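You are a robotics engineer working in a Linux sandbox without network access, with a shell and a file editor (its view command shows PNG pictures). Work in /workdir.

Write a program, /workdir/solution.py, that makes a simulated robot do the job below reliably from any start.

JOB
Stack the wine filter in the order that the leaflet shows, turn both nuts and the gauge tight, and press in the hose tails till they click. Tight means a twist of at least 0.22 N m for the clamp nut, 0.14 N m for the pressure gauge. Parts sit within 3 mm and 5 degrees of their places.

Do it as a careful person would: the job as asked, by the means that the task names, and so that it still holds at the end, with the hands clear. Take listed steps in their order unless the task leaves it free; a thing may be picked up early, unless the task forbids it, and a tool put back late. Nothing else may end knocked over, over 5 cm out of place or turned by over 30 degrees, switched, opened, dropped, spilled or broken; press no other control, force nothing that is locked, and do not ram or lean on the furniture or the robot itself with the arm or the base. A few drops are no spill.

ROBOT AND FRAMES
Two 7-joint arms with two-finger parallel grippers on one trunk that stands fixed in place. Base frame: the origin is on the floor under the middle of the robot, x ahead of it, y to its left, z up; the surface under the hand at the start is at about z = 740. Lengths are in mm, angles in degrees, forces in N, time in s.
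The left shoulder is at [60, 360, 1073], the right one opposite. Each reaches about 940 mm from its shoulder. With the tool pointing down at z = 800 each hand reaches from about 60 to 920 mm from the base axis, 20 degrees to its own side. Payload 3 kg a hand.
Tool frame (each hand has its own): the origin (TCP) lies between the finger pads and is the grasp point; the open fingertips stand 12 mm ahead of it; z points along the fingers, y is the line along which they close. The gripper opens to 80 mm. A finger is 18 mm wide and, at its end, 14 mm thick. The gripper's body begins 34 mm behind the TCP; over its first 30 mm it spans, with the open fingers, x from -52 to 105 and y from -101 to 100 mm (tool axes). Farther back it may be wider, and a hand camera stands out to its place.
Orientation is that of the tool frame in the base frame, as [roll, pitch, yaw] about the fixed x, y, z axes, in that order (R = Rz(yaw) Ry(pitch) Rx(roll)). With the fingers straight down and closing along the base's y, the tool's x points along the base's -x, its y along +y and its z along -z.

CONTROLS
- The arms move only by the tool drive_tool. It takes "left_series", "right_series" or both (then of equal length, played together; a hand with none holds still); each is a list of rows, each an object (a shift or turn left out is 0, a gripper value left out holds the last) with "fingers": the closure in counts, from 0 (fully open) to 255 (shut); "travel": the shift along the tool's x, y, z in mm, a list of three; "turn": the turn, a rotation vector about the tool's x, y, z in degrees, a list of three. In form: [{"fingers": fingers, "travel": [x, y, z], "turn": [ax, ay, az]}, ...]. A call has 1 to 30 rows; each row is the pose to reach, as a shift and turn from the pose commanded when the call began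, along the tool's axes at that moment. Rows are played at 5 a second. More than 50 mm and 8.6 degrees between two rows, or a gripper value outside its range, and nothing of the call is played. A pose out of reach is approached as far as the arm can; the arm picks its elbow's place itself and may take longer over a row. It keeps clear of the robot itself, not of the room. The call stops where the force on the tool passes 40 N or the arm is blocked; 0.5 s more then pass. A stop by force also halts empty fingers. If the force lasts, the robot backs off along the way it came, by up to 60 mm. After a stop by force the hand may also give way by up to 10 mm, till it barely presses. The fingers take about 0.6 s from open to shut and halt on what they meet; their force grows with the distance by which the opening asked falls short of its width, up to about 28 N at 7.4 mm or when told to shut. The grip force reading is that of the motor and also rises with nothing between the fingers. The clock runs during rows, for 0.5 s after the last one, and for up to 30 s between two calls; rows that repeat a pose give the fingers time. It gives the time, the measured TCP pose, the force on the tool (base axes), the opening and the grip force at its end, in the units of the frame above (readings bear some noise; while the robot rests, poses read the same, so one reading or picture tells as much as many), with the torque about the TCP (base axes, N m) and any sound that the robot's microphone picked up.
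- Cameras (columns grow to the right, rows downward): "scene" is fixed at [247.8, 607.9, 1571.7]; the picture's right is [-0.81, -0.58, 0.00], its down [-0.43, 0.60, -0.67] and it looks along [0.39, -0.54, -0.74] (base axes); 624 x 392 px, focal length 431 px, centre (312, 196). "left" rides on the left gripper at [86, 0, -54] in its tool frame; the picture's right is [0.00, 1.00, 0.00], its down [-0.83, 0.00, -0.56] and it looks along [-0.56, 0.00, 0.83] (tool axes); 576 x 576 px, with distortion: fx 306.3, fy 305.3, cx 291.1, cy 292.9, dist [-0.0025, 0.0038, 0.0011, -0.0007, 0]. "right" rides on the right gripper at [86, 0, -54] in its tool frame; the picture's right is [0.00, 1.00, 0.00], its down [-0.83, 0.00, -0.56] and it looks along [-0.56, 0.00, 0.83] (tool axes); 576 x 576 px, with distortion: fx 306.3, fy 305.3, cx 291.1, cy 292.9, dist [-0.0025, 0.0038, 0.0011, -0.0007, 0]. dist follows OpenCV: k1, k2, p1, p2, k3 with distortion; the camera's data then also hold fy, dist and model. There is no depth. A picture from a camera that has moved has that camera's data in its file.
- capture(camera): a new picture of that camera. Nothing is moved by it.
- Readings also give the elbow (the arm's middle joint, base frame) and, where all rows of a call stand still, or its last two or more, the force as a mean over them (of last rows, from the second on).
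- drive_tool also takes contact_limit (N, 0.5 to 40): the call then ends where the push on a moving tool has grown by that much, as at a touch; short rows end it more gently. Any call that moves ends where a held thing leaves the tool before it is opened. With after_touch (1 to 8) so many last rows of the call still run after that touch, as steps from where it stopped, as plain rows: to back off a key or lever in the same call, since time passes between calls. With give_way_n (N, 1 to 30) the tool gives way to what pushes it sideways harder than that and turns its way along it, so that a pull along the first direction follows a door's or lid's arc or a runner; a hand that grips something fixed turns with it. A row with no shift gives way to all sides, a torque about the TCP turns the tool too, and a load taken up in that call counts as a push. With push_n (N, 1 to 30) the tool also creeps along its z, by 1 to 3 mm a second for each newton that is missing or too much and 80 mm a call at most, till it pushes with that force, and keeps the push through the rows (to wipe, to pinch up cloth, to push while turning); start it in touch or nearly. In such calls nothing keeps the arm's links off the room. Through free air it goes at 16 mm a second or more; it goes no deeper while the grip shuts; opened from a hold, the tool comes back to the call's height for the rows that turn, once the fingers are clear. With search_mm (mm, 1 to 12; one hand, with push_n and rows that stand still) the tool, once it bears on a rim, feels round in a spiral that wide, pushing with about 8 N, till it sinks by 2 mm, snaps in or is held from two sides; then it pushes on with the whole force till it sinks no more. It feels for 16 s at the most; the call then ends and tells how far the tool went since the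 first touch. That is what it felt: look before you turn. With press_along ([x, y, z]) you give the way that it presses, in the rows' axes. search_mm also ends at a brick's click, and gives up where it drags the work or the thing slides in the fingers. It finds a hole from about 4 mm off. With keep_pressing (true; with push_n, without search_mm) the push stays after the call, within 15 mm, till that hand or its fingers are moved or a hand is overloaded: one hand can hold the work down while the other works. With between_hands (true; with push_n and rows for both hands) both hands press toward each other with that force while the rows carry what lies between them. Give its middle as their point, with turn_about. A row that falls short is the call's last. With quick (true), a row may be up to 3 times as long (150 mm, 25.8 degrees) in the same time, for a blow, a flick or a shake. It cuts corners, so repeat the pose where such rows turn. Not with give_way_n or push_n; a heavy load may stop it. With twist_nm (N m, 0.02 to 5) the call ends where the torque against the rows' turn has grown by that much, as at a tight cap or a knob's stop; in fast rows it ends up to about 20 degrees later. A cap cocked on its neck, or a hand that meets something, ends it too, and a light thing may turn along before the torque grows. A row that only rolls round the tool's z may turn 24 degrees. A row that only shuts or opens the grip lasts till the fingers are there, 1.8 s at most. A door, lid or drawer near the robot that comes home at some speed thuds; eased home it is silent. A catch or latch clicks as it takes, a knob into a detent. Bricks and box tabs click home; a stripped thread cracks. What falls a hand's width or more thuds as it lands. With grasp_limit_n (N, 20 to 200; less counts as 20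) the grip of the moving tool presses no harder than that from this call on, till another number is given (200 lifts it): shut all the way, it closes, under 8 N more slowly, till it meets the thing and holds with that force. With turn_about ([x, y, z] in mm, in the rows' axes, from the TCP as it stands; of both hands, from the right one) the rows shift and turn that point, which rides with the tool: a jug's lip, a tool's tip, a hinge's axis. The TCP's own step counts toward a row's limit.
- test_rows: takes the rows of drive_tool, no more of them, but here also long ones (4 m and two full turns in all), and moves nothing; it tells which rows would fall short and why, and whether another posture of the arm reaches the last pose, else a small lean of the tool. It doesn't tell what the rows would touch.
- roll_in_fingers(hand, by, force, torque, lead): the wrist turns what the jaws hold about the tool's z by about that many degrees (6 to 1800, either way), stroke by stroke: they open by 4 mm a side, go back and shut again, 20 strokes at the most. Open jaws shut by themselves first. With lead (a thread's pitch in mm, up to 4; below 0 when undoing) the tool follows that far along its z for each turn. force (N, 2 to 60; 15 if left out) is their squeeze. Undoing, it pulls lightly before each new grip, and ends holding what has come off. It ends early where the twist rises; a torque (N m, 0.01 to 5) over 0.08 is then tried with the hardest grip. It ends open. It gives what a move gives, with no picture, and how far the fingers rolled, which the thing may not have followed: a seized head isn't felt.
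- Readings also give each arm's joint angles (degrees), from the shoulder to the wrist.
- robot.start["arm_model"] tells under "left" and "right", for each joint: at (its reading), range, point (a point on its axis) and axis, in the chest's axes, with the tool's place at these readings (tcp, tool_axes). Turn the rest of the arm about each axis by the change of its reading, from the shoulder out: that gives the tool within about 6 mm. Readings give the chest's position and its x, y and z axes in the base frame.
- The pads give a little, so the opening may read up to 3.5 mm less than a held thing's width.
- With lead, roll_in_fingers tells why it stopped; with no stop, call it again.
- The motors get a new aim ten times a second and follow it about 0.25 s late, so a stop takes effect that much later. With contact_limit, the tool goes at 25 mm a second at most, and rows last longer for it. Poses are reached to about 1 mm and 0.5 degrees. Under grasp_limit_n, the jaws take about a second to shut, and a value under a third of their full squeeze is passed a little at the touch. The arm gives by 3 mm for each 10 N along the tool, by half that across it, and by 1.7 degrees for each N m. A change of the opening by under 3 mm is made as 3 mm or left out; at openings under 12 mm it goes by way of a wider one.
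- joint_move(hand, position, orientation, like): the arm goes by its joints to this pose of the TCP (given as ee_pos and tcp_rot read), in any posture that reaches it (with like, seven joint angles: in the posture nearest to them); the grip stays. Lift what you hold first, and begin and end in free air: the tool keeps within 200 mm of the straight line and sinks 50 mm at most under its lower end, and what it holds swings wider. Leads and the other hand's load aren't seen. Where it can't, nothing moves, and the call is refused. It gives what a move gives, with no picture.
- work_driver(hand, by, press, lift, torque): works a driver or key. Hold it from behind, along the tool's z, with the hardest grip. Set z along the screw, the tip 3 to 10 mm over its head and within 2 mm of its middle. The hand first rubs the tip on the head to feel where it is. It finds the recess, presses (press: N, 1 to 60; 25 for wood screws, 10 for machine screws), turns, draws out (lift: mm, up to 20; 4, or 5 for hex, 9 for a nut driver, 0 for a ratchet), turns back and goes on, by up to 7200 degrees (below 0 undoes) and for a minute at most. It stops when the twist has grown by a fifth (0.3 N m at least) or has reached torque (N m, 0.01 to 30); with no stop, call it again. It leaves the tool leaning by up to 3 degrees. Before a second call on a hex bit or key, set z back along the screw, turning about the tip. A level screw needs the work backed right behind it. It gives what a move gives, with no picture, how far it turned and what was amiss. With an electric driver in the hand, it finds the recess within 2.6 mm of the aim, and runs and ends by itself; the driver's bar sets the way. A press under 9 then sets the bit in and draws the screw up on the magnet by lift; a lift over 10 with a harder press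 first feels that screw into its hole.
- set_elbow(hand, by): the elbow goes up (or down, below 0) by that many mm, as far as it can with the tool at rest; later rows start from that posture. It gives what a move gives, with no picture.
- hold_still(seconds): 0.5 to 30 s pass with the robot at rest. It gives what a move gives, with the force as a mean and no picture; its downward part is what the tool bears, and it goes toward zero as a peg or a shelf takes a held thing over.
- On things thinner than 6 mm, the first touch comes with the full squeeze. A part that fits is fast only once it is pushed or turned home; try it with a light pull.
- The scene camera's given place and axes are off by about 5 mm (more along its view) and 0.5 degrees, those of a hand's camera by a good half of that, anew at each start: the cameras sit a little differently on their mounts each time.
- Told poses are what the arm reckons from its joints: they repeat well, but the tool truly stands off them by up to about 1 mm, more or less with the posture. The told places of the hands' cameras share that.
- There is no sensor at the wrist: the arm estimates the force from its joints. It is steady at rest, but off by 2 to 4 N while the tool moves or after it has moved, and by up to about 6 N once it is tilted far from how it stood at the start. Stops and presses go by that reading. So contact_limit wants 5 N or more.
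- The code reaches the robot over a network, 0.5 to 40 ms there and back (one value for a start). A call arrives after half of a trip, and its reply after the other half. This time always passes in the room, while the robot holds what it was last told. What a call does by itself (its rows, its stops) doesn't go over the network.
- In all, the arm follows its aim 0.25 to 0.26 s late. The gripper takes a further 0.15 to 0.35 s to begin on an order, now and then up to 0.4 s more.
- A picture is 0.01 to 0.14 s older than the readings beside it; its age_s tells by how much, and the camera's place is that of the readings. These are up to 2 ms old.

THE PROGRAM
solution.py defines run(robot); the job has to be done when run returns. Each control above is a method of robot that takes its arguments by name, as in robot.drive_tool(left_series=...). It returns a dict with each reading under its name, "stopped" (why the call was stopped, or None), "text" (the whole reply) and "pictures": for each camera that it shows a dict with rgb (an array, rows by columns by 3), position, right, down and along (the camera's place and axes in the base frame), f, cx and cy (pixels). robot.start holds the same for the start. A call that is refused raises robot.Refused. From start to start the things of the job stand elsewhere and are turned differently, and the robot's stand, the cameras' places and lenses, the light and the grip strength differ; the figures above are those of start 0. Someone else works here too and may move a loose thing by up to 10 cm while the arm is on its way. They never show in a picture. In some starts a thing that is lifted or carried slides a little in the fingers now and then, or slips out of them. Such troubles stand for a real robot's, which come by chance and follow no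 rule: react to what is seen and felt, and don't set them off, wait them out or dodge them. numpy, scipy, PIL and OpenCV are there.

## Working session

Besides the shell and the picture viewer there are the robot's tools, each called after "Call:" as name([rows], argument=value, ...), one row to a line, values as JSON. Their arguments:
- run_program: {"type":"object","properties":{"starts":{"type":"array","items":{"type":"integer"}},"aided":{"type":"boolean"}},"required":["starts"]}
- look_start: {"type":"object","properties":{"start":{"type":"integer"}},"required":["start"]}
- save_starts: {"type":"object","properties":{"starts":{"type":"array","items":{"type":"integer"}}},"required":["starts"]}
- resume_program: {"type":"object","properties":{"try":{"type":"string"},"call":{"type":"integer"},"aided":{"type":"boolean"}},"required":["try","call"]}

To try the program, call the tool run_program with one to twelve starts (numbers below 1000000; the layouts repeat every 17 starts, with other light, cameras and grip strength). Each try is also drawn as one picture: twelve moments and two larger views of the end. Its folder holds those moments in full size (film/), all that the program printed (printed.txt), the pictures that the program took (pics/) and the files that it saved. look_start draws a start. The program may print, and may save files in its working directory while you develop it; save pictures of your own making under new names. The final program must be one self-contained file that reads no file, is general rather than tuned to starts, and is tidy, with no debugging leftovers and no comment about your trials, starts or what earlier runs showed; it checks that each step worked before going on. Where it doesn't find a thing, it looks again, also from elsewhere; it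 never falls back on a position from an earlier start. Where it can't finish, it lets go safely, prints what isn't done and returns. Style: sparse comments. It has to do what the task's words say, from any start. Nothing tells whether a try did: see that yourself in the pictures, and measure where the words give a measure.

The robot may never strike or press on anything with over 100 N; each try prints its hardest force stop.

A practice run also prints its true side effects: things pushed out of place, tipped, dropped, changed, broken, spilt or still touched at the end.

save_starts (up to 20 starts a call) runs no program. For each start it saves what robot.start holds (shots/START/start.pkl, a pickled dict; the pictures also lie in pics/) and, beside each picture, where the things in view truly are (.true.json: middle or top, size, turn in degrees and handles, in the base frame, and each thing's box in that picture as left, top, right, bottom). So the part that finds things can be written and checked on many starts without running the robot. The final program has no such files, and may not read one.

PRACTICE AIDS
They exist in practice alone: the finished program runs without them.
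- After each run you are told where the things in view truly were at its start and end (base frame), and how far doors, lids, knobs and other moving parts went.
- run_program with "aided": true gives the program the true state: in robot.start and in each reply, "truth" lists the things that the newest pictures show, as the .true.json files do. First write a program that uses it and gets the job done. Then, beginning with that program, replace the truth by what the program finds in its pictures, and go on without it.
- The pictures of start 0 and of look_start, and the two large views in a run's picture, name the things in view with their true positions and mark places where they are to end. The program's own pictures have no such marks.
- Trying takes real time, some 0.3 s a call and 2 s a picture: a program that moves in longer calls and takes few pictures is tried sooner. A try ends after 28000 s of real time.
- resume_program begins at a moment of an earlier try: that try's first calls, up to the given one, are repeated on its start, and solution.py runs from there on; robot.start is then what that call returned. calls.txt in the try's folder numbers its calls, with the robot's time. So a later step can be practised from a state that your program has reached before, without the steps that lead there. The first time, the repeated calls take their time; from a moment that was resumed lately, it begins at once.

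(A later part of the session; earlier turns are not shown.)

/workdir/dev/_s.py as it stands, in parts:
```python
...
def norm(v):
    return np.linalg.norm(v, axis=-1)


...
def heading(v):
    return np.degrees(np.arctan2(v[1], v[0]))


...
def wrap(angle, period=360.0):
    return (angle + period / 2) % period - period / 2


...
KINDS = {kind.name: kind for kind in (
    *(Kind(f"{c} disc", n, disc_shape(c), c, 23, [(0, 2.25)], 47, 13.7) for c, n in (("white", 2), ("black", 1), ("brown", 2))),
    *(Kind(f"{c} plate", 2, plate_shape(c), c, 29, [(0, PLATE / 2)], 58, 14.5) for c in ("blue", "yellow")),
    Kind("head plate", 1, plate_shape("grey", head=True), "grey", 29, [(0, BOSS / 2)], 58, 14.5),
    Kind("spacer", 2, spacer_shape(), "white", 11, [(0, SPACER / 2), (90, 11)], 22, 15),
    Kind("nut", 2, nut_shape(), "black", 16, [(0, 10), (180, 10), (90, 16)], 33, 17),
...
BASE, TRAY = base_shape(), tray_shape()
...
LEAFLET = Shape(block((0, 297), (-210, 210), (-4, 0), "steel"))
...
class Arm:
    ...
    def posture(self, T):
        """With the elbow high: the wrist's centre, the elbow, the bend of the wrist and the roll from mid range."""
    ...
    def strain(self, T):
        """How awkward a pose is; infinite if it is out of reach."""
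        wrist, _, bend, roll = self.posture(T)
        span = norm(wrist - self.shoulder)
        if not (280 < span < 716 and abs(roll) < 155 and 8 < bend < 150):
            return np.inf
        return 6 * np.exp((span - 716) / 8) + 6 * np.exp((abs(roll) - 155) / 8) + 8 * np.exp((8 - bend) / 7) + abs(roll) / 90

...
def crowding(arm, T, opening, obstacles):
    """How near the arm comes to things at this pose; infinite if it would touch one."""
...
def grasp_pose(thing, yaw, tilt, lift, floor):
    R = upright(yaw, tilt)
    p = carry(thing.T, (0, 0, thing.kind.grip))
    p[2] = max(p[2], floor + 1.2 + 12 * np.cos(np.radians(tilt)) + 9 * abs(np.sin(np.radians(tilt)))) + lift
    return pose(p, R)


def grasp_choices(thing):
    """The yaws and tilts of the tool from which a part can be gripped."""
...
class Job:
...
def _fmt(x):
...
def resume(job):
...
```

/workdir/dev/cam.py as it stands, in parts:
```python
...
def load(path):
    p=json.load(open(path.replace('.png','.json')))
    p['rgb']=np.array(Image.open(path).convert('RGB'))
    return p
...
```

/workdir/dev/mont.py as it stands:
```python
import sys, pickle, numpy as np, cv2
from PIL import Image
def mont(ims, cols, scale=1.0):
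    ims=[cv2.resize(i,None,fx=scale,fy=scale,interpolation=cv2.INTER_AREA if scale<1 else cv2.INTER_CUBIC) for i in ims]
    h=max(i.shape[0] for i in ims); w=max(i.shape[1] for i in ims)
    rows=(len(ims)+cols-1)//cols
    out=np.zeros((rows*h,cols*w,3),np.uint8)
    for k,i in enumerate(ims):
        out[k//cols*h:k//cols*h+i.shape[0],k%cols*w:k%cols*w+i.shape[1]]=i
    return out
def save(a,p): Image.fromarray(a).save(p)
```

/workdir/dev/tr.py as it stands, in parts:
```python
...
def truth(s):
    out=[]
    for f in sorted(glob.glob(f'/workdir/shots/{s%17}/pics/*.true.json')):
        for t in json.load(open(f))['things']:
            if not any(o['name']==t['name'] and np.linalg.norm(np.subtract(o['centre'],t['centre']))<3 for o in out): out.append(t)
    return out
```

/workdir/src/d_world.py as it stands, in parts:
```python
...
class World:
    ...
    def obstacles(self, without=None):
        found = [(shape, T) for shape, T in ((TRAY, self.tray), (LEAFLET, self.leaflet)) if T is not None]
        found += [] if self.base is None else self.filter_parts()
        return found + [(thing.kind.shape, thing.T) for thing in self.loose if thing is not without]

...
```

```bash
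cd /workdir && cat src/e_arm.py
```

```text
# ---------------------------------------------------------------- the arms

DOWN = np.diag([-1.0, 1.0, -1.0])
UPPER_ARM, FOREARM, WRIST_OFFSET, WRIST_BACK = 326.6, 392.8, 88.0, 207.0
CRUISE = TABLE + 215


class Setback(Exception):
    """A step went wrong in a way that a fresh look and a new try may mend."""


def upright(yaw, tilt=0.0):
    """The tool pointing down, then tilted about its closing axis; a tilt above 0 raises the camera."""
    return turn([0, 0, yaw]) @ turn([0, tilt, 0]) @ DOWN


def lean_and_yaw(T):
    lean = aligning(-UP, T[:3, 2])
    return turn_of(lean), heading(-(lean.T @ T[:3, 0]))


class Arm:
    def __init__(self, robot, side, readings):
        self.robot, self.side, self.readings = robot, side, readings
        self.sign = 1 if side == "left" else -1
        self.shoulder = np.array([60.0, 360.0 * self.sign, 1073.0])
        self.rest = pose((400, 520 * self.sign, 1060), upright(0))
        self.camera = Camera()

    @property
    def T(self):
        R = Rotation.from_euler("xyz", self.read("tcp_rot"), degrees=True).as_matrix()
        return pose(self.read("ee_pos"), R)

    @property
    def opening(self):
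        return self.read("gripper_width")

    def read(self, name):
        return self.readings[f"{self.side}_{name}"]

    def call(self, control, **arguments):
        reply = getattr(self.robot, control)(**arguments)
        self.readings.update(reply)
        trace(self, control, arguments, reply)  #D
        return reply

    def look(self):
        picture = self.call("capture", camera=self.side)["pictures"][self.side]
        return View(picture, self.T, self.opening, self.camera)

    def posture(self, T):
        """With the elbow high: the wrist's centre, the elbow, the bend of the wrist and the roll from mid range."""
        z = T[:3, 2]
        back = T[:3, 3] - WRIST_BACK * z
        forearm = unit(back - self.shoulder - 300 * UP)
        for _ in range(3):
            out = unit(forearm - (forearm @ z) * z)
            wrist = back - WRIST_OFFSET * out
            span, line = norm(wrist - self.shoulder), unit(wrist - self.shoulder)
            along = (UPPER_ARM ** 2 - FOREARM ** 2 + span ** 2) / (2 * span)
            high = unit(UP - line[2] * line)
            elbow = self.shoulder + along * line + np.sqrt(max(UPPER_ARM ** 2 - along ** 2, 0)) * high
            forearm = unit(wrist - elbow)
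            forearm = unit(forearm - 0.215 * unit(high - (high @ forearm) * forearm))
        roll = heading((-out @ T[:3, 0], -out @ T[:3, 1]))
        return wrist, elbow, between(forearm, z), wrap(roll + 45 * self.sign)

    def strain(self, T):
        """How awkward a pose is; infinite if it is out of reach."""
        wrist, _, bend, roll = self.posture(T)
        span = norm(wrist - self.shoulder)
        if not (280 < span < 716 and abs(roll) < 155 and 8 < bend < 150):
            return np.inf
        return 6 * np.exp((span - 716) / 8) + 6 * np.exp((abs(roll) - 155) / 8) + 8 * np.exp((8 - bend) / 7) + abs(roll) / 90

    def sweep(self, start, goal):
        """Poses from start to goal, a row apart, that roll the hand the way round that its joint allows."""
        (lean0, yaw0), (lean1, yaw1) = lean_and_yaw(start), lean_and_yaw(goal)
        swing = wrap(yaw1 - yaw0)
        if abs(swing) > 25:
            roll = self.sign * (self.read("joint angles")[6] + 45)
            likely = self.posture(goal)[3] - roll + wrap(heading(goal[:3, 3] - self.shoulder) - heading(start[:3, 3] - self.shoulder))
            swing = likely + wrap(swing - likely)
        shift = goal[:3, 3] - start[:3, 3]
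        count = int(max(norm(shift) / 47, np.hypot(swing, 1.3 * norm(lean1 - lean0)) / 8)) + 1
        while True:
            poses = [pose(start[:3, 3] + u * shift, turn(lean0 + u * (lean1 - lean0)) @ upright(yaw0 + u * swing))
                     for u in np.linspace(0, 1, count + 1)]
            if all(norm(turn_of(inv(a) @ b)) < 8.3 for a, b in zip(poses, poses[1:])):
                return poses[1:]
            count += 1

    def rows(self, start, poses):
        steps = [inv(start) @ T for T in poses]
        return [{"travel": step[:3, 3].tolist(), "turn": turn_of(step).tolist()} for step in steps]

    def drive(self, poses, opening=None, **how):
        """Plays the poses, from where the tool is; returns why it was stopped, if it was."""
        start = self.T
        while poses:
            count = next((i for i, T in enumerate(poses[:30]) if norm(turn_of(inv(start) @ T)) > 170), 30)
            rows = self.rows(start, poses[:count])
            if opening is not None:
                rows[0]["fingers"] = int(round(255 * (1 - np.clip(opening, 0, 80) / 80)))
            stopped = self.call("drive_tool", **{f"{self.side}_series": rows}, **how)["stopped"]
            if stopped:
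                return stopped
            start, poses = poses[:count][-1], poses[count:]

    def move(self, *goals, wait=0, **how):
        poses = [self.T]
        for goal in goals:
            poses += self.sweep(poses[-1], goal)
        stopped = self.drive(poses[1:] + poses[-1:] * wait, **how)
        if stopped:
            raise Setback(f"the {self.side} arm was stopped: {stopped}")

    def shift(self, d, step=45.0, wait=0, **how):
        """A straight move that may end at a touch."""
        count = int(norm(d) / step) + 1
        return self.drive([shifted(self.T, d * min(i + 1, count) / count) for i in range(count + wait)], **how)

    def home_in(self, goal):
        """Comes down on a pose from just above it, taking out what the joints' friction leaves over."""
        for height in (4.5, 2.0, 0.0, 0.0, 0.0):
            self.move(shifted(goal, height * UP), wait=1)
            miss = inv(goal) @ self.T
            if not height and apart(self.T[:3, 3], goal[:3, 3]) < 0.3 and norm(turn_of(miss)) < 0.3:
                break

    def grip(self, opening):
        self.drive([self.T], opening)

    def can_reach(self, *goals):
        poses = [self.T]
        for goal in goals:
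            poses += self.sweep(poses[-1], goal)
        poses = poses[::-1][:-1:len(poses) // 28 + 1][::-1]
        return bool(self.call("test_rows", **{f"{self.side}_series": self.rows(self.T, poses)}).get("every row is in reach"))


# ---------------------------------------------------------------- planning

HAND_MARGINS = np.r_[np.tile(np.interp(FINGER.points[:, 2], (-18, 8), (2, 0.5)), 2), np.interp(PALM.points[:, 2], (-160, -110), (10, 2))]


def crowding(arm, T, opening, obstacles):
    """How near the arm comes to things at this pose; infinite if it would touch one."""
    wrist, elbow = arm.posture(T)[:2]
    joints = np.r_[np.linspace(wrist, elbow, 7)[:4], [(wrist + T[:3, 3] - WRIST_BACK * T[:3, 2]) / 2]]
    points = np.vstack([carry(at, shape.points) for shape, at in hand_parts(T, opening)] + [joints])
    margins = np.r_[HAND_MARGINS, np.full(len(joints), 78.0)]
    spares = [(points[:, 2] - margins)[2 * len(FINGER.points):].min() - TABLE]
    for shape, at in obstacles:
        middle = carry(at, shape.middle)
        if norm(middle - T[:3, 3]) < shape.radius + 420:
            near = np.flatnonzero(((points - middle) ** 2).sum(1) < (shape.radius + margins + 15) ** 2)
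            if len(near):
                spares.append((shape.distance(carry(inv(at), points[near])) - margins[near]).min())
    return np.inf if min(spares) < 0 else 10 * np.exp(-np.array(spares) / 3.5).sum()


def cheapest(options, extra):
    """The best of (cost, item) pairs when extra(item), which is dear to work out, is added to the cost."""
    best = (np.inf, None)
    for cost, item in sorted(options, key=lambda option: option[0]):
        if cost >= best[0]:
            break
        total = cost + extra(item)
        if total < best[0]:
            best = (total, item)
    return best


class Goal:
    """Where a part is to go. It is lowered from the height hover; yaws are the turns about its axis that will do."""

    def __init__(self, T, yaws, hover, slant, liking=lambda tool: 0.0):
        self.T, self.yaws, self.hover, self.slant, self.liking = T, yaws, hover, slant, liking


def grasp_pose(thing, yaw, tilt, lift, floor):
    R = upright(yaw, tilt)
    p = carry(thing.T, (0, 0, thing.kind.grip))
    p[2] = max(p[2], floor + 1.2 + 12 * np.cos(np.radians(tilt)) + 9 * abs(np.sin(np.radians(tilt)))) + lift
    return pose(p, R)


def grasp_choices(thing):
    """The yaws and tilts of the tool from which a part can be gripped."""
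    family, axis = thing.kind.family, thing.T[:3, 2]
    if family == "plate":
        return lattice(heading(thing.T[:3, 0]) + np.add.outer((0, 180), (-FACE_ANGLE, FACE_ANGLE)).ravel(), (0, -12, 12, -25, 25))
    tilts = (0,) if family == "disc" else (0, -10, 10, -20, 20, -30, 30, -37, 37, -45, 45, -53, 53, -60, 60)
    slope = np.hypot(*axis[:2])
    return lattice([heading(axis) + a for a in range(0, 360, 15) if abs(slope * np.sin(np.radians(a))) < 0.1], tilts)


def plan_move(world, arms, thing, goal):
    """The cheapest way to take a part to a goal in one grip: cost, (arm, grasp choice, tool pose at the goal)."""
    kind, obstacles = thing.kind, world.obstacles(thing)
    floor, placings = world.floor(thing.middle, kind), {}

    def placing(arm, grasp):
        held = inv(grasp) @ thing.T
        yaws = goal.yaws
        if len(yaws) > 2:
            held = held @ flat((0, 0, 0), heading(held[1, :2]) - 90)
        key = (arm, *np.round(held[:3, [0, 2]].ravel() * 12), *np.round(held[:3, 3] / 2))
        if key not in placings:
            tools = [goal.T @ flat((0, 0, 0), yaw) @ inv(held) for yaw in yaws]
            options = [(arm.strain(T) + arm.strain(shifted(T, goal.hover * UP)) / 2 + goal.liking(T), T)
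                       for T in tools if between(T[:3, 2], -UP) <= goal.slant]
            cost, T = cheapest(options, lambda T: crowding(arm, T, kind.width + 8, obstacles))
            placings[key] = (cost, T) if T is None else (cost + between(T[:3, 2], -UP) / 8, T)
        return placings[key]

    def rest_of_cost(item):
        arm, choice, grasp = item
        cost = placing(arm, grasp)[0]
        return cost if cost == np.inf else cost + crowding(arm, grasp, kind.width + 2 * choice[3], obstacles)

    options = []
    for arm in arms:
        for yaw, tilt in grasp_choices(thing):
            strain = arm.strain(grasp_pose(thing, yaw, tilt, 0, floor)) + abs(tilt) / 8
            for lift, gap, cost in ((0, 9, 0), (0, 4, 5), (4.5, 7, 9))[:2 if kind.family == "disc" else 3]:
                options.append((strain + cost, (arm, (yaw, tilt, lift, gap), grasp_pose(thing, yaw, tilt, lift, floor))))
    cost, item = cheapest(options, rest_of_cost)
    return (cost, None) if item is None else (cost, (item[0], item[1], placing(item[0], item[2])[1]))
```

```bash
cd /workdir && cat src/f_job.py src/z_dev.py
```

```text
# ---------------------------------------------------------------- the job

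LEAFLET_ORDER = ("white disc", "blue plate", "white disc", "yellow plate", "black disc", "blue plate", "brown disc",
                 "yellow plate", "brown disc", "head plate", "spacer", "spacer", "nut", "nut", "gauge", "red tail", "green tail")
ANY_YAW = np.arange(0, 360, 7.5)
IN_THE_FINGERS = (2.0, 0.4, 1.2, 0.7, 2.5, 1.5)


class Job:
    def __init__(self, robot):
        self.robot, self.world = robot, World()
        readings = dict(robot.start)
        self.arms = self.left, self.right = [Arm(robot, side, readings) for side in ("left", "right")]

    # ------------------------------------------------------------ getting about

    def travel(self, arm, goal, opening=None, wait=2):
        """Up, across and down, with the other arm out of the way."""
        other = self.arms[arm is self.left]
        if apart(other.T[:3, 3], other.rest[:3, 3]) > 30:
            other.move(*self.route(other, other.rest))
        arm.move(*self.route(arm, goal), opening=opening, wait=wait)

    def route(self, arm, goal):
        start, obstacles = arm.T, self.world.obstacles()
        if apart(start[:3, 3], goal[:3, 3]) < 12 and norm(turn_of(inv(start) @ goal)) < 12:
            return [goal]
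        routes = []
        for rise, back in ((0, 0), (0, 70), (70, 0), (70, 70), (0, 150), (70, 150)):
            over = [shifted(T, max(CRUISE + rise - T[2, 3], 0) * UP) for T in (start, goal)]
            poses = arm.sweep(*over)
            way_points = [over[0], *[shifted(poses[len(poses) // 2], (-back, 0, 0))] * (back > 0), over[1], goal]
            passed = [T for a, b in zip(way_points, way_points[1:-1]) for T in arm.sweep(a, b)]
            routes.append((sum(min(crowding(arm, T, 60, obstacles), 100) for T in passed[::2]), way_points))
            if routes[-1][0] < 1:
                break
        return min(routes, key=lambda route: route[0])[1]

    def viewpoint(self, arm, point, distance, yaw, tilt):
        """A pose, with about this yaw (from the arm's own heading) and tilt, that has a point well in the picture."""
        options = []
        for more_yaw, more_tilt, farther in lattice(np.arange(-180, 180, 15), (0, -15, -30, 15), (0, 60)):
            R = upright(heading(point - arm.shoulder) + yaw + more_yaw, tilt + more_tilt)
            T = pose(point - R @ carry(MOUNT, unit(np.array([0, -0.15, 1])) * (distance + farther)), R)
            options.append((arm.strain(T) + abs(more_yaw) / 6 + abs(more_tilt) / 3 + farther / 8, T))
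        obstacles = self.world.obstacles()
        return cheapest(options, lambda T: crowding(arm, shifted(T, -20 * UP), 80, obstacles))[1]

    # ------------------------------------------------------------ looking round

    def survey(self, yaw=0.0):
        views = []
        for arm, spots in ((self.right, ((490, -440), (750, -440), (730, -130), (490, -110))),
                           (self.left, ((490, 170), (730, 190), (750, 510), (490, 500)))):
            for x, y in spots:
                near = x < 600
                self.travel(arm, pose((x, y, 1060), upright(yaw * arm.sign, 12 * near)), 80)
                views.append(arm.look())
        return views

    def get_bearings(self):
        world = self.world
        views = self.survey()
        for arm in self.arms:
            arm.camera.balance([view for view in views if view.camera is arm.camera])
        for yaw in (None, -50, 50):
            views += [] if yaw is None else self.survey(yaw)
            for view in views:
                view.classify()
            world.find_leaflet(views)
            for view in views:
                world.prepare(view)
            if world.find_base(views):
                break
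        else:
            raise Setback("the filter's base isn't to be seen")
        for arm in self.arms:
            self.calibrate(arm)
        world.find_tray(views)
        world.observe(views)
        show_world(world, views)  #D

    def calibrate(self, arm):
        """Finds how the camera sits on the tool from pictures of the base taken from several sides."""
        views = []
        for yaw, tilt in ((90, -20), (45, 15), (0, -35), (-45, 15), (-90, -20)):
            T = self.viewpoint(arm, carry(self.world.base, (-20, 0, 35)), 250, yaw * arm.sign, tilt)
            if T is not None:
                self.travel(arm, T, 80, wait=3)
                views.append(arm.look())
        for reaches in ((12, 9, 7, 5), (4, 3, 2, 1.5, 1.5, 1.2)):
            mount, base = arm.camera.mount, self.world.base
            x, met = fit_edges([(view, BASE, ()) for view in views],
                               lambda x: [inv(view.tool @ nudged(mount, x[6:])) @ nudged(base, x) for view in views],
                               (5, 5, 1, 0.15, 0.15, 1.5, 2.5, 2.5, 2.5, 0.4, 0.4, 0.4), reaches)
            arm.camera.mount, self.world.base = nudged(mount, x[6:]), nudged(base, x)
        note("calibrated", arm.side, arm.camera.mount[:3, 3] - MOUNT[:3, 3], turn_of(arm.camera.mount @ inv(MOUNT)), "base", self.world.base, np.array(met))  #D
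        for view in views: show(view, [(BASE, self.world.base)], "cal")  #D

    def refit_base(self, view, held=()):
        world = self.world
        blockers = world.filter_parts()[1:] + list(held)
        level = flat(world.base[:3, 3], heading(world.base[:3, 0]))
        T, met = measure([view], BASE, level, (2, 2, 0.6, 0.12, 0.12, 0.7), blockers)
        note("  base", T, "moved", T[:3, 3] - world.base[:3, 3], np.array(met))  #D
        if met[0] < 0.35:
            raise Setback("the filter's base isn't where it was")
        world.base = T

    # ------------------------------------------------------------ taking and setting down

    def size_up(self, thing, views):
        """Measures a loose part from two views, and lays it flat on what is under it if it's nearly so."""
        kind, blockers = thing.kind, self.world.obstacles(thing)
        blockers = [(shape, T) for shape, T in blockers if shape is not TRAY and apart(T[:3, 3], thing.middle) < 200]
        T, met = measure(views, kind.shape, thing.T, (3, 3, 3, 6, 6, 5), blockers, (7, 5, 3, 2, 1.5, 1.5))
        note("  sized", kind.name, carry(T, kind.shape.middle), "slope", between(T[:3, 2], UP), np.array(met))  #D
        level = self.world.settled(kind, T, 5)
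        if level is not T:
            T, met = measure(views, kind.shape, level, (2, 2, 0.25, 0.15, 0.15, 3), blockers, (4, 3, 2, 1.5))
        note("  laid", carry(T, kind.shape.middle), np.array(met))  #D
        show(views[-1], [(kind.shape, T)], "pick")  #D
        if met[-1] < 0.35:
            raise Setback(f"the {kind.name} has moved")
        thing.T = T

    def take(self, arm, thing, choice):
        """Grips a part and lifts it; returns its pose in the tool's frame."""
        world, kind = self.world, thing.kind
        yaw, tilt, lift, gap = choice

        def grasp():
            yaws = np.unique(grasp_choices(thing)[:, 0])
            nearest = yaws[np.abs(wrap(yaws - yaw)).argmin()]
            return grasp_pose(thing, yaw if len(yaws) > 20 else nearest, tilt, lift, world.floor(thing.middle, kind))

        self.travel(arm, shifted(grasp(), 115 * UP), 80)
        views, planned = [arm.look()], thing
        world.observe(views)
        thing = min((other for other in world.loose if other.kind is kind), key=lambda other: apart(other.middle, planned.middle), default=None)
        if thing is None or apart(thing.middle, planned.middle) > 12 or between(thing.T[:3, 2], planned.T[:3, 2]) > 30:
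            raise Setback(f"the {kind.name} isn't where it was")
        arm.move(shifted(grasp(), 42 * UP), wait=2)
        views.append(arm.look())
        self.size_up(thing, views)
        goal = grasp()
        arm.move(shifted(goal, 27 * UP), opening=kind.width + 2 * gap, wait=2)
        arm.move(shifted(goal, 20 * UP))
        if arm.drive([goal], contact_limit=8) and arm.T[2, 3] > goal[2, 3] + 2:
            raise Setback(f"the fingers met something over the {kind.name}")
        held = inv(arm.T) @ thing.T
        arm.grip(kind.width - 4 if kind.family == "disc" else 0)
        if abs(arm.opening - kind.width + 1.5) > (1.8 if kind.family == "disc" else 4):
            arm.grip(kind.width + 2 * gap)
            raise Setback(f"the fingers missed the {kind.name}")
        world.loose.remove(thing)
        held[1, 3] -= carry(held, (0, 0, kind.grip))[1]
        arm.move(shifted(arm.T, 40 * UP))
        return held

    def in_hand(self, view, kind, held):
        """The held part's pose in the tool's frame, as the picture shows it."""
        T, met = measure([view], kind.shape, view.tool @ held, IN_THE_FINGERS, (), (8, 6, 4, 3, 2, 1.5), view.tool)
        note("  in hand", (inv(view.tool) @ T)[:3, 3] - held[:3, 3], turn_of(inv(view.tool) @ T @ inv(held)), np.array(met))  #D
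        if met[0] < 0.3:
            raise Setback(f"the {kind.name} isn't in the fingers as it should be")
        return inv(view.tool) @ T

    @staticmethod
    def tool_for(tool, held, seat, kind):
        """The tool pose nearest to the given one that brings the held part to its seat."""
        R = aligning((tool @ held)[:3, 2], seat[:3, 2]) @ tool[:3, :3]
        if kind.family == "plate":
            R = turn(UP * wrap(heading(seat[:3, 0]) - heading(R @ held[:3, 0]), 180)) @ R
        return pose(seat[:3, 3] - R @ held[:3, 3], R)

    # ------------------------------------------------------------ the steps

    def seat(self, kind):
        """A part's place in the base's frame, and how far above that it first meets the filter."""
        built = self.world.built
        plates = [thing for thing in built if thing.kind.family == "plate"]
        level = FIRST_TOP + PLATE * len(plates)
        rod = ROD_SPAN * (1 - 2 * sum(thing.kind is kind for thing in built))
        if kind.family == "disc":
            return pose((0, 0, level - RECESS)), RECESS
        if kind.family == "plate":
            return flat((0, 0, level), 90), ROD_TOP - level
        level -= PLATE
        if kind.family == "spacer":
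            return pose((0, rod, level + HEAD)), ROD_TOP - level - HEAD
        if kind.family == "nut":
            return pose((0, rod, level + HEAD + SPACER)), ROD_TOP - level - HEAD - SPACER
        if kind.family == "gauge":
            return pose((*plates[-1].T[:2, 3], level + BOSS - STEM)), STEM
        return pose((*PORTS[kind.name], PORT_TOP - SPIGOT)), SPIGOT

    def step(self, kind):
        world = self.world
        seat, lead_in = self.seat(kind)
        hover = lead_in + 14
        yaws = (0, 180) if kind.family == "plate" else ANY_YAW
        slant = {"tail": 62, "spacer": 47}.get(kind.family, 11 if kind.family in ("nut", "gauge") else 5)
        goal = Goal(shifted(world.base @ seat, 4 * UP * (kind.family == "disc")), yaws, hover, slant, lambda tool: 2 + 2 * tool[:3, 0] @ world.base[:3, 0])
        plans = [(*plan_move(world, self.arms, thing, goal), thing) for thing in world.loose if thing.kind is kind]
        cost, plan, thing = min(plans, key=lambda plan: plan[0])
        note("PLAN", kind.name, thing.middle, cost, plan and (plan[0].side, np.array(plan[1]), plan[2]))  #D
        if plan is None:
            raise Setback("no plan")
        arm, choice, tool = plan
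        held = self.take(arm, thing, choice)
        tool = self.tool_for(tool, held, world.base @ seat, kind)
        self.travel(arm, shifted(tool, hover * UP), wait=3)
        view = arm.look()
        held = self.in_hand(view, kind, held)
        self.refit_base(view, [(kind.shape, view.tool @ held)])
        show(view, [(kind.shape, view.tool @ held), (BASE, world.base)], "hover", world.filter_parts()[1:])  #D
        tool = self.tool_for(tool, held, world.base @ seat, kind)
        arm.home_in(shifted(tool, (lead_in + 2.5) * UP))
        note("  over", arm.T[:3, 3] - tool[:3, 3] - lead_in * UP, turn_of(arm.T @ inv(tool)))  #D
        if kind.family in ("nut", "gauge", "tail"):  #D
            checkpoint(self, arm=arm.side, held=held, tool=tool, kind=kind.name); raise SystemError("stop")  #D
        arm.shift((tool[2, 3] - 2.5 - arm.T[2, 3]) * UP, contact_limit=6)
        note("  down", arm.T[:3, 3] - tool[:3, 3], turn_of(arm.T @ inv(tool)))  #D
        arm.grip(kind.width + 8)
        arm.move(shifted(arm.T, max(TABLE + ROD_TOP + 35 - arm.T[2, 3], 50) * UP), opening=None, wait=3)
        view = arm.look()
        self.refit_base(view, [(kind.shape, world.base @ seat)])
        T, met = measure([view], kind.shape, world.base @ seat, (2, 2, 2, 3, 3, 2), world.filter_parts()[1:])
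        note("  placed", (inv(world.base) @ T)[:3, 3] - seat[:3, 3], turn_of(inv(world.base) @ T @ inv(seat)), np.array(met))  #D
        show(view, [(kind.shape, T)], "placed")  #D
        world.built.append(Thing(kind, seat))

    def run(self):
        if not resume(self):  #D
            self.get_bearings()
        for name in LEAFLET_ORDER[len(self.world.built):]:
            checkpoint(self)  #D
            self.step(KINDS[name])


def run(robot):
    try:
        Job(robot).run()
    except Exception as e:  #D
        import traceback; print(traceback.format_exc()[-700:])  #D


# dev helpers
import pickle, os, time as _time
from PIL import Image
np.set_printoptions(precision=2, suppress=True, linewidth=200)
_N = dict(calls=0, shots=0, t=0)
_log = open("log.txt", "w", buffering=1) if not os.path.exists("src") else None


def _fmt(x):
    if isinstance(x, np.ndarray) and x.shape == (4, 4):
        if x[2, 2] < 0:
            lean, yaw = lean_and_yaw(x)
            return f"{x[:3, 3]}y{yaw:.1f}l{lean[:2]}"
        return f"{x[:3, 3]}r{turn_of(x)}"
    if isinstance(x, (float, np.floating)): return f"{x:.2f}"
    if isinstance(x, tuple): return "(" + " ".join(map(_fmt, x)) + ")"
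    return str(x)


def note(*a):
    print(f"[{_N['calls']}|{_N['t']:.0f}]", *map(_fmt, a), file=_log)


def trace(arm, control, arguments, reply):
    _N['calls'] += 1; _N['t'] = reply.get('time', _N['t'])
    if control in ("capture",): return
    how = {k: v for k, v in arguments.items() if not k.endswith("series") and k != "hand"}
    rows = arguments.get(arm.side + "_series", [{}])
    extra = {k: v for k, v in reply.items() if not k.startswith(('left_', 'right_', 'chest', 'text', 'pict', 'time', 'stopped', 'left j', 'right j'))}
    note("    .", arm.side[0], control[:5], len(rows), rows[0].get("fingers", ""), how or "", arm.T, "F", np.array(arm.read("contact_force")), np.array(arm.read("torque")),
         "w", arm.opening, arm.read("finger_force"), "q", np.round(arm.read("joint angles")[4:]).astype(int), (reply.get("stopped") or "")[:200], extra or "")


def show(view, items, tag, blockers=(), size=480):
    uvs = []
    for i, (shape, T) in enumerate(items):
        uvs.append(view.project(carry(T, view.visible_edges(shape, T, list(blockers) + list(items[:i]))[:, :3])))
    uv = np.vstack(uvs + [view.project(carry(items[0][1], items[0][0].middle))[None]])
    c = (uv.min(0) + uv.max(0)) / 2; s = size / ((uv.max(0) - uv.min(0)).max() + 40)
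    M = np.array([[-s, 0, size / 2 + s * c[0]], [0, -s, size / 2 + s * c[1]]])
    im = cv2.warpAffine((255 * (view.rgb / 255.) ** 0.8).astype(np.uint8), M, (size, size), flags=cv2.INTER_CUBIC)
    for k, u in enumerate(uvs):
        for q in u @ M[:, :2].T + M[:, 2]:
            cv2.circle(im, (int(q[0] * 16), int(q[1] * 16)), 12, [(255, 0, 255), (0, 255, 255), (255, 255, 0)][k % 3], -1, cv2.LINE_AA, 4)
    cv2.putText(im, f"{_N['calls']} {tag}", (4, 16), 0, 0.55, (255, 0, 0), 2)
    _N['shots'] += 1
    Image.fromarray(im).save(f"v{_N['shots']:03d}_{_N['calls']}_{tag}.jpg", quality=88)


def show_world(world, views):
    note("world: leaflet", world.leaflet, "tray", world.tray)
    for t in world.loose: note("   ", t.kind.name, t.middle, round(between(t.T[:3, 2], UP)), t.merit)


def checkpoint(job, **more):
    w = job.world
    state = dict(base=w.base, tray=w.tray, leaflet=w.leaflet, loose=[(t.kind.name, t.T, t.merit) for t in w.loose], built=[(t.kind.name, t.T, t.merit) for t in w.built],
                 cams=[(a.camera.mount, a.camera.table) for a in job.arms], calls=_N['calls'], more=more)
    pickle.dump(state, open(f"state_{_N['calls']}.pkl", "wb"))
    note("checkpoint", _N['calls'], len(w.built))


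def resume(job):
    if "arm_model" in job.robot.start: return False
    s = pickle.load(open("/workdir/resume.pkl", "rb")); w = job.world
    w.base, w.tray, w.leaflet = s['base'], s['tray'], s['leaflet']
    w.loose, w.built = ([Thing(KINDS[n], T, m) for n, T, m in s[k]] for k in ('loose', 'built'))
    for a, (m, t) in zip(job.arms, s['cams']): a.camera.mount, a.camera.table = m, t
    _N['calls'] = s['calls']; job.more = s['more']
    return True
```

```bash
cd /workdir && ls dev runs && cat dev/S.py dev/t_plan.py dev/tr.py dev/m.py && ls runs/011_start0 | head -80 && tail -5 runs/011_start0/calls.txt && grep -v '     \. ' runs/011_start0/log.txt | tail -40
```

```text
dev:
S.py
_s.py
an1.py
ba0.py
ba1.py
cam.py
cam004.npy
col.py
dbg.py
e1.py
e2.py
e3.py
e4.py
e5.py
e6.py
e7.py
e8.py
lib0.py
lib1.py
m.py
m_base.py
m_base2.py
m_leaf.py
m_plate.py
m_tray.py
meas.py
mont.py
p1_core.py
p2_shapes.py
poses004.pkl
t_find.py
t_plan.py
t_true.py
tr.py
v2.py
v3.py
v_surv.py

runs:
002_start1
003_start0
004_start0
005_start0
006_start0
007_start0
008_start0
009_start0
010_start0
010_start1
010_start10
010_start11
010_start2
010_start3
010_start4
010_start5
010_start6
010_start7
010_start8
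010_start9
011_start0
import glob,sys,types
src=''.join(open(f).read() for f in sorted(glob.glob('/workdir/src/[a-z]_*.py')))
open('/workdir/dev/_s.py','w').write(src)
from _s import *; import _s
np.set_printoptions(precision=2,suppress=True,linewidth=170)
import sys,pickle,time; sys.path.insert(0,'/workdir/dev')
from S import *; import _s
class Rb: pass
for s in map(int,sys.argv[1:]):
    st,log=pickle.load(open(glob.glob(f'runs/01[01]_start{s}/log.pkl')[0],'rb')); rb=Rb(); rb.start=st; J=Job(rb); W=J.world
    cams={a.side:a.camera for a in J.arms}
    vs=[View(l['pic'],l['T'],80,cams[l['side']]) for l in log]
    for c in cams.values(): c.balance([v for v in vs if v.camera is c])
    for v in vs: v.classify()
    W.find_leaflet(vs)
    for v in vs: W.prepare(v)
    W.find_tray(vs); W.find_base(vs); W.observe(vs); W.base[2,3]=W.tray[2,3]=740
    for a in J.arms: print(a.side,a.posture(a.T)[1:],a.read('elbow'),a.read('joint angles')[5:],a.sign*(a.read('joint angles')[6]+45))
    for n in LEAFLET_ORDER:
        kind=KINDS[n]; seat,lead=J.seat(kind); t=time.time()
        yaws = (0, 180) if kind.family == "plate" else ANY_YAW
        slant = {"tail": 62, "spacer": 47}.get(kind.family, 11 if kind.family in ("nut", "gauge") else 5)
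        goal = Goal(shifted(W.base @ seat, 4*UP*(kind.family=="disc")), yaws, lead+14, slant, lambda tool: 2 + 2 * tool[:3, 0] @ W.base[:3, 0])
        cost,plan,thing=min([(*plan_move(W,J.arms,th,goal),th) for th in W.loose if th.kind is kind],key=lambda p:p[0])
        print(s,n,thing.middle.round(),round(cost,1),plan and (plan[0].side,np.round(plan[1]).tolist(),_s._fmt(plan[2])),round(time.time()-t,1))
        W.loose.remove(thing); W.built.append(Thing(kind,seat))
import json,glob,numpy as np
def truth(s):
    out=[]
    for f in sorted(glob.glob(f'/workdir/shots/{s%17}/pics/*.true.json')):
        for t in json.load(open(f))['things']:
            if not any(o['name']==t['name'] and np.linalg.norm(np.subtract(o['centre'],t['centre']))<3 for o in out): out.append(t)
    return out
import sys,glob,re; sys.path.insert(0,'/workdir/dev')
from mont import *
d=glob.glob(f'/workdir/runs/{sys.argv[1]}*')[0]; pat=sys.argv[2] if len(sys.argv)>2 else ''; sc=float(sys.argv[3]) if len(sys.argv)>3 else 0.8
fs=[f for f in sorted(glob.glob(d+'/v*.jpg')) if re.search(pat,f.split('/')[-1])]
save(mont([np.array(Image.open(f)) for f in fs[-30:]],min(len(fs),int(1900/480/sc)),sc),'/workdir/view/a.png'); print(len(fs))
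calls.txt
film
film.png
log.txt
pics
printed.txt
solution.py
state_120.pkl
state_139.pkl
state_160.pkl
state_181.pkl
state_39.pkl
state_59.pkl
state_79.pkl
state_99.pkl
v001_28_cal.jpg
v002_28_cal.jpg
v003_28_cal.jpg
v004_28_cal.jpg
v005_28_cal.jpg
v006_39_cal.jpg
v007_39_cal.jpg
v008_39_cal.jpg
v009_39_cal.jpg
v010_39_cal.jpg
v011_43_pick.jpg
v012_50_hover.jpg
v013_59_placed.jpg
v014_63_pick.jpg
v015_70_hover.jpg
v016_79_placed.jpg
v017_83_pick.jpg
v018_90_hover.jpg
v019_99_placed.jpg
v020_104_pick.jpg
v021_111_hover.jpg
v022_120_placed.jpg
v023_125_pick.jpg
v024_132_hover.jpg
v025_139_placed.jpg
v026_144_pick.jpg
v027_151_hover.jpg
v028_160_placed.jpg
v029_165_pick.jpg
v030_172_hover.jpg
v031_181_placed.jpg
177 272.1 s drive_tool
178 273.2 s drive_tool
179 274.4 s drive_tool
180 275.9 s drive_tool
181 275.9 s capture
[104|167]   sized yellow plate [731.34 376.07 747.54] slope 0.50 [0.89 0.84]
[104|167]   laid [731.31 376.1  747.57] [0.89 0.83]
[111|177]   in hand [ 0.08  0.12 -0.17] [ 0.15 -0.23  0.22] [0.7]
[111|177]   base [663.02 -49.96 740.4 ]r[-0.03  0.01  0.02] moved [ 0.3  -0.79  0.05] [0.75]
[116|182]   over [-0.08 -0.37  2.54] [-0.19 -0.12  0.14]
[117|187]   down [0.32 0.13 0.24] [-0.22 -0.03  0.14]
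[120|190]   base [662.68 -49.8  740.46]r[-0.02  0.01  0.02] moved [-0.34  0.15  0.06] [0.73]
[120|190]   placed [ 0.08 -0.15  0.33] [ 0.16 -0.39  0.63] [0.76]
[120|190] checkpoint 120 4
[120|190] PLAN black disc [ 601.01 -454.44  759.25] 10.74 (right [30.  0.  0.  9.] [662.69 -49.78 815.06]y45.0l[-0.02  0.01])
[125|200]   sized black disc [ 600.88 -454.67  758.86] slope 3.68 [0.84 0.66]
[125|200]   laid [ 601.52 -454.33  759.21] [0.86 0.76]
[132|210]   in hand [-0.55 -0.22 -0.02] [ 0.62 -0.91  0.02] [0.63]
[132|210]   base [662.76 -49.16 740.62]r[-0.06 -0.01  0.13] moved [0.08 0.65 0.16] [0.75]
[135|213]   over [0.19 0.01 2.64] [ 0.18  0.01 -0.02]
[136|214]   down [ 0.19 -0.19  4.24] [ 0.18  0.01 -0.02]
[139|217]   base [663.03 -48.99 740.38]r[-0.01 -0.04  0.13] moved [ 0.27  0.16 -0.24] [0.79]
[139|217]   placed [-0.75 -1.37  3.29] [ 1.71 -1.42 -0.  ] [0.83]
[139|217] checkpoint 139 5
[139|217] PLAN blue plate [547.76 312.5  747.4 ] 11.80 (left [30.11  0.    0.    9.  ] [662.98 -48.98 816.28]y-74.7l[-0.01 -0.04])
[144|225]   sized blue plate [547.94 311.43 747.79] slope 0.27 [0.85 0.84]
[144|225]   laid [547.99 311.45 747.71] [0.86 0.84]
[151|236]   in hand [-0.09  0.17  0.08] [ 0.08 -0.21  0.09] [0.69]
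[151|236]   base [663.15 -50.01 740.26]r[-0.02 -0.    0.02] moved [ 0.12 -1.01 -0.12] [0.72]
[156|241]   over [-0.14 -0.07  1.97] [-0.01 -0.33 -0.07]
[157|245]   down [-0.04 -0.27  0.67] [-0.01 -0.33 -0.17]
[160|248]   base [663.14 -49.69 740.15]r[-0.02 -0.01 -0.06] moved [-0.01  0.31 -0.11] [0.74]
[160|248]   placed [-0.22  0.04  1.11] [ 0.48 -0.17  0.79] [0.76]
[160|248] checkpoint 160 6
[160|248] PLAN brown disc [ 665.02 -418.76  759.25] 10.23 (right [30.  0.  0.  9.] [663.12 -49.67 829.55]y44.9l[-0.02 -0.01])
[165|258]   sized brown disc [ 664.82 -418.96  758.92] slope 0.20 [0.82 0.86]
[165|258]   laid [ 664.69 -419.03  759.15] [0.81 0.86]
[172|267]   in hand [-1.14 -0.36  0.32] [ 0.21 -1.22  0.  ] [0.78]
[172|267]   base [662.75 -49.28 740.25]r[-0.08 -0.01  0.14] moved [-0.39  0.41  0.1 ] [0.72]
[177|272]   over [-0.48  0.38  2.41] [ 0.14 -0.08  0.36]
[178|273]   down [0.12 0.48 3.81] [ 0.07 -0.15  0.36]
[181|276]   base [663.01 -48.96 740.06]r[ 0.01 -0.04  0.1 ] moved [ 0.26  0.32 -0.19] [0.8]
[181|276]   placed [ 0.2   0.01 -0.94] [-0.11 -0.02  0.  ] [0.99]
[181|276] checkpoint 181 7
[181|276] PLAN yellow plate [762.11  23.16 747.4 ] inf None
```

View /workdir/start0/pics/000_scene.png

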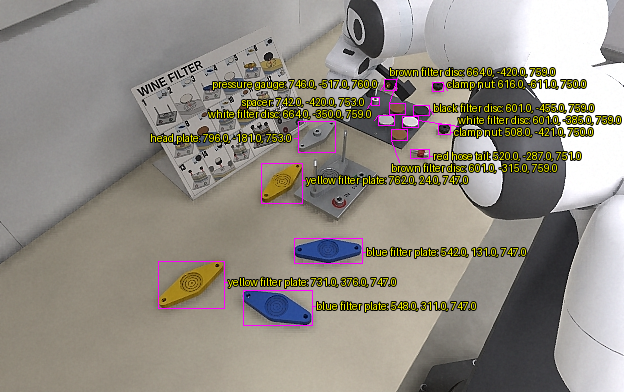

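```bash
cd /workdir && cat > dev/d1.py <<'E'
import sys,pickle,time; sys.path.insert(0,'/workdir/dev')
from S import *; import _s, shutil
class Rb: pass
st=pickle.load(open('shots/0/start.pkl','rb')); rb=Rb(); rb.start={k:v for k,v in st.items() if k!='arm_model'}
shutil.copy('runs/011_start0/state_181.pkl','resume.pkl')
J=Job(rb); resume(J); W=J.world
print(_s._fmt(W.leaflet), _s._fmt(W.base))
for t in W.loose: print(t.kind.name,t.middle,heading(t.T[:3,0]))
names={id(BASE):'base',id(TRAY):'tray',id(LEAFLET):'leaf'}
for k in KINDS.values(): names[id(k.shape)]=k.name
for th in W.loose:
    if th.kind.family!='plate': continue
    print(th.kind.name)
    for arm in J.arms:
        for yaw,tilt in grasp_choices(th):
            if tilt not in (0,-12,12): continue
            T=grasp_pose(th,yaw,tilt,0,740); s=arm.strain(T)
            if s==np.inf: print(arm.side,round(wrap(yaw)),tilt,'strain',norm(arm.posture(T)[0]-arm.shoulder).round(),np.round(arm.posture(T)[2:])); continue
            print(arm.side,round(wrap(yaw)),tilt,round(s,1),[(names[id(o[0])]) for o in W.obstacles(th) if crowding(arm,T,66,[o])==np.inf])
E
python dev/d1.py
```

```text
[879. -12. 744.]r[ -3.4  -59.93  -5.89] [663.01 -48.96 740.06]r[ 0.01 -0.04  0.1 ]
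spacer [ 743.46 -418.58  752.9 ] 0.015157820715164305
brown disc [ 601.24 -313.12  759.25] 0.003759135692642184
nut [ 617.29 -610.31  750.  ] 0.014986490033045849
spacer [ 855.88 -353.03  747.9 ] 0.017516541146423863
green tail [ 859.81 -480.16  750.8 ] 105.97550269639714
yellow plate [762.11  23.16 747.4 ] 89.98235865903456
nut [ 507.92 -420.4   750.  ] -0.2826410789741681
red tail [ 519.99 -285.61  750.8 ] 16.049887977480175
head plate [ 795.8  -179.93  752.85] 85.06448161670012
gauge [ 748.23 -515.7   760.  ] -88.24328344063709
yellow plate
left 75 0.0 4.2 ['base', 'yellow plate', 'blue plate']
left 75 -12.0 9.5 ['base', 'blue plate', 'yellow plate', 'blue plate']
left 75 12.0 2.4 []
left 105 0.0 strain 700.0 [ 56. 176.]
left 105 -12.0 strain 728.0 [  78. -180.]
left 105 12.0 strain 677.0 [ 42. 165.]
left -105 0.0 1.2 ['base', 'yellow plate', 'blue plate']
left -105 -12.0 0.9 []
left -105 12.0 2.7 ['base', 'blue plate', 'yellow plate', 'blue plate']
left -75 0.0 0.8 ['base', 'blue plate', 'yellow plate', 'blue plate']
left -75 -12.0 0.3 ['base', 'blue plate', 'yellow plate', 'blue plate']
left -75 12.0 strain 728.0 [78.  0.]
right 75 0.0 strain 721.0 [69.  1.]
right 75 -12.0 0.6 ['base', 'blue plate', 'yellow plate', 'blue plate']
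right 75 12.0 strain 750.0 [79. -3.]
right 105 0.0 strain 721.0 [69. 32.]
right 105 -12.0 4.7 ['blue plate', 'white disc', 'yellow plate', 'black disc', 'blue plate', 'brown disc']
right 105 12.0 strain 732.0 [73. 25.]
right -105 0.0 strain 721.0 [  69. -179.]
right -105 -12.0 strain 750.0 [ 79. 177.]
right -105 12.0 strain 696.0 [  46. -170.]
right -75 0.0 strain 721.0 [  69. -148.]
right -75 -12.0 strain 732.0 [  73. -155.]
right -75 12.0 6.6 ['blue plate', 'white disc', 'yellow plate', 'black disc', 'blue plate', 'brown disc']
head plate
left 70 0.0 strain 832.0 [ 70. 151.]
left 70 -12.0 strain 845.0 [ 75. 157.]
left 70 12.0 strain 823.0 [ 67. 144.]
left 100 0.0 strain 832.0 [  70. -179.]
left 100 -12.0 strain 863.0 [  80. -175.]
left 100 12.0 strain 805.0 [ 61. 176.]
left -110 0.0 strain 832.0 [ 70. -29.]
left -110 -12.0 strain 823.0 [ 67. -36.]
left -110 12.0 strain 845.0 [ 75. -23.]
left -80 0.0 strain 832.0 [70.  1.]
left -80 -12.0 strain 805.0 [61. -4.]
left -80 12.0 strain 863.0 [80.  5.]
right 70 0.0 0.2 ['leaf']
right 70 -12.0 0.3 ['leaf']
right 70 12.0 1.2 ['leaf']
right 100 0.0 0.5 ['leaf']
right 100 -12.0 0.7 ['leaf']
right 100 12.0 0.5 ['leaf']
right -110 0.0 strain 679.0 [  51. -169.]
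right -110 -12.0 strain 703.0 [  66. -176.]
right -110 12.0 strain 660.0 [  40. -156.]
right -80 0.0 2.4 ['leaf']
right -80 -12.0 4.9 ['leaf']
right -80 12.0 1.7 ['leaf']
```

```bash
cd /workdir && cat > dev/lay.py <<'E'
import sys; sys.path.insert(0,'/workdir/dev')
from tr import *
for s in range(17):
    T=truth(s)
    if s==0: print(T[0]); print([t['name'] for t in T])
    print(s,'; '.join(f"{t['name'].replace('filter ','').replace('hose ','')} {np.round(t['centre'][:2]).astype(int).tolist()}" for t in T if 'disc' not in t['name']))
E
python dev/lay.py
```

```text
{'name': 'white filter disc', 'centre': [601.0, -385.0, 759.0], 'size': [47.0, 47.0, 4.0], 'yaw': -90.0, 'tilt': 0, 'foot_top_z': [757.0, 762.0]}
['white filter disc', 'blue filter plate', 'white filter disc', 'yellow filter plate', 'black filter disc', 'blue filter plate', 'brown filter disc', 'yellow filter plate', 'brown filter disc', 'head plate', 'spacer', 'spacer', 'clamp nut', 'clamp nut', 'pressure gauge', 'red hose tail']
0 blue plate [548, 311]; yellow plate [762, 24]; blue plate [542, 131]; yellow plate [731, 376]; head plate [796, -181]; spacer [742, -420]; spacer [854, -355]; clamp nut [616, -611]; clamp nut [508, -421]; pressure gauge [746, -517]; red tail [520, -287]
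1 blue plate [405, 272]; yellow plate [682, 350]; blue plate [693, 482]; yellow plate [493, 444]; head plate [445, 42]; spacer [716, 273]; spacer [889, -91]; clamp nut [770, 127]; clamp nut [741, 25]; pressure gauge [710, 128]; red tail [604, -349]
2 blue plate [709, 541]; yellow plate [783, 137]; blue plate [578, 340]; yellow plate [613, 692]; head plate [597, -18]; spacer [489, -251]; spacer [640, -372]; clamp nut [743, -85]; clamp nut [887, -151]; pressure gauge [883, -78]; red tail [778, -18]
3 blue plate [686, 463]; yellow plate [436, 287]; blue plate [626, 292]; yellow plate [768, 616]; head plate [554, -52]; spacer [718, 4]; spacer [331, -75]; clamp nut [839, -131]; clamp nut [447, -287]; pressure gauge [684, -350]; red tail [850, -278]
4 blue plate [672, 417]; yellow plate [783, 258]; blue plate [488, 252]; yellow plate [827, 559]; head plate [389, -112]; spacer [423, -240]; spacer [759, -56]; clamp nut [805, -426]; clamp nut [698, -122]; pressure gauge [781, 69]; red tail [636, -422]
5 blue plate [654, 489]; yellow plate [806, 280]; blue plate [516, 356]; yellow plate [711, 698]; head plate [788, 80]; spacer [433, 25]; spacer [735, -285]; clamp nut [928, -207]; clamp nut [829, -44]; pressure gauge [840, -118]; red tail [484, -194]
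6 blue plate [502, 362]; yellow plate [536, 207]; blue plate [697, 310]; yellow plate [571, 524]; head plate [600, -159]; spacer [745, -464]; spacer [495, -548]; clamp nut [445, -349]; clamp nut [832, -307]; pressure gauge [721, -291]; red tail [716, 37]
7 blue plate [698, 234]; yellow plate [657, 122]; blue plate [387, 56]; yellow plate [503, 363]; head plate [718, -76]; spacer [844, -350]; spacer [441, -248]; clamp nut [717, -209]; clamp nut [397, -473]; pressure gauge [591, -196]; red tail [654, -517]
8 blue plate [756, 532]; yellow plate [663, 320]; blue plate [681, 426]; yellow plate [604, 692]; head plate [431, 128]; spacer [788, -55]; spacer [534, -8]; clamp nut [832, -239]; clamp nut [431, 0]; pressure gauge [728, 82]; red tail [640, -71]
9 blue plate [648, 382]; yellow plate [684, 200]; blue plate [674, 282]; head plate [547, -137]; spacer [742, -69]; spacer [864, -227]; clamp nut [414, -79]; clamp nut [678, -416]; pressure gauge [749, -453]; red tail [940, -272]; green tail [428, -214]
10 blue plate [800, 367]; yellow plate [767, 132]; blue plate [484, 271]; yellow plate [560, 492]; head plate [416, -77]; spacer [799, -407]; spacer [707, -391]; clamp nut [784, -511]; clamp nut [455, -446]; pressure gauge [656, -154]; red tail [557, -171]
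11 blue plate [824, 492]; yellow plate [727, 299]; blue plate [538, 439]; yellow plate [574, 667]; head plate [381, 12]; spacer [810, -354]; spacer [521, -24]; clamp nut [890, -171]; clamp nut [826, -279]; pressure gauge [547, -345]; red tail [632, -351]
12 blue plate [790, 528]; yellow plate [729, 212]; blue plate [591, 328]; yellow plate [520, 567]; head plate [417, -148]; spacer [748, -396]; spacer [566, -58]; clamp nut [903, -246]; clamp nut [838, -254]; pressure gauge [613, -407]; red tail [472, -361]
13 blue plate [658, 429]; yellow plate [597, 265]; blue plate [613, 351]; yellow plate [543, 562]; head plate [557, -58]; spacer [650, -347]; spacer [458, -215]; clamp nut [430, -67]; clamp nut [591, -447]; pressure gauge [828, -345]; red tail [816, -82]
14 blue plate [639, 552]; yellow plate [434, 191]; blue plate [692, 407]; yellow plate [703, 718]; head plate [585, 46]; spacer [460, 41]; spacer [378, -221]; clamp nut [759, 147]; clamp nut [655, -273]; pressure gauge [758, -4]; red tail [697, 44]
15 blue plate [551, 538]; yellow plate [414, 300]; blue plate [574, 391]; yellow plate [447, 673]; head plate [621, 34]; spacer [481, 133]; spacer [372, 145]; clamp nut [813, -189]; clamp nut [708, -299]; pressure gauge [741, 219]; red tail [737, 138]
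16 blue plate [651, 517]; yellow plate [638, 219]; blue plate [677, 320]; yellow plate [517, 385]; head plate [615, -102]; spacer [699, -497]; spacer [716, 127]; clamp nut [810, -161]; clamp nut [926, -219]; pressure gauge [773, -431]; red tail [817, -338]
```

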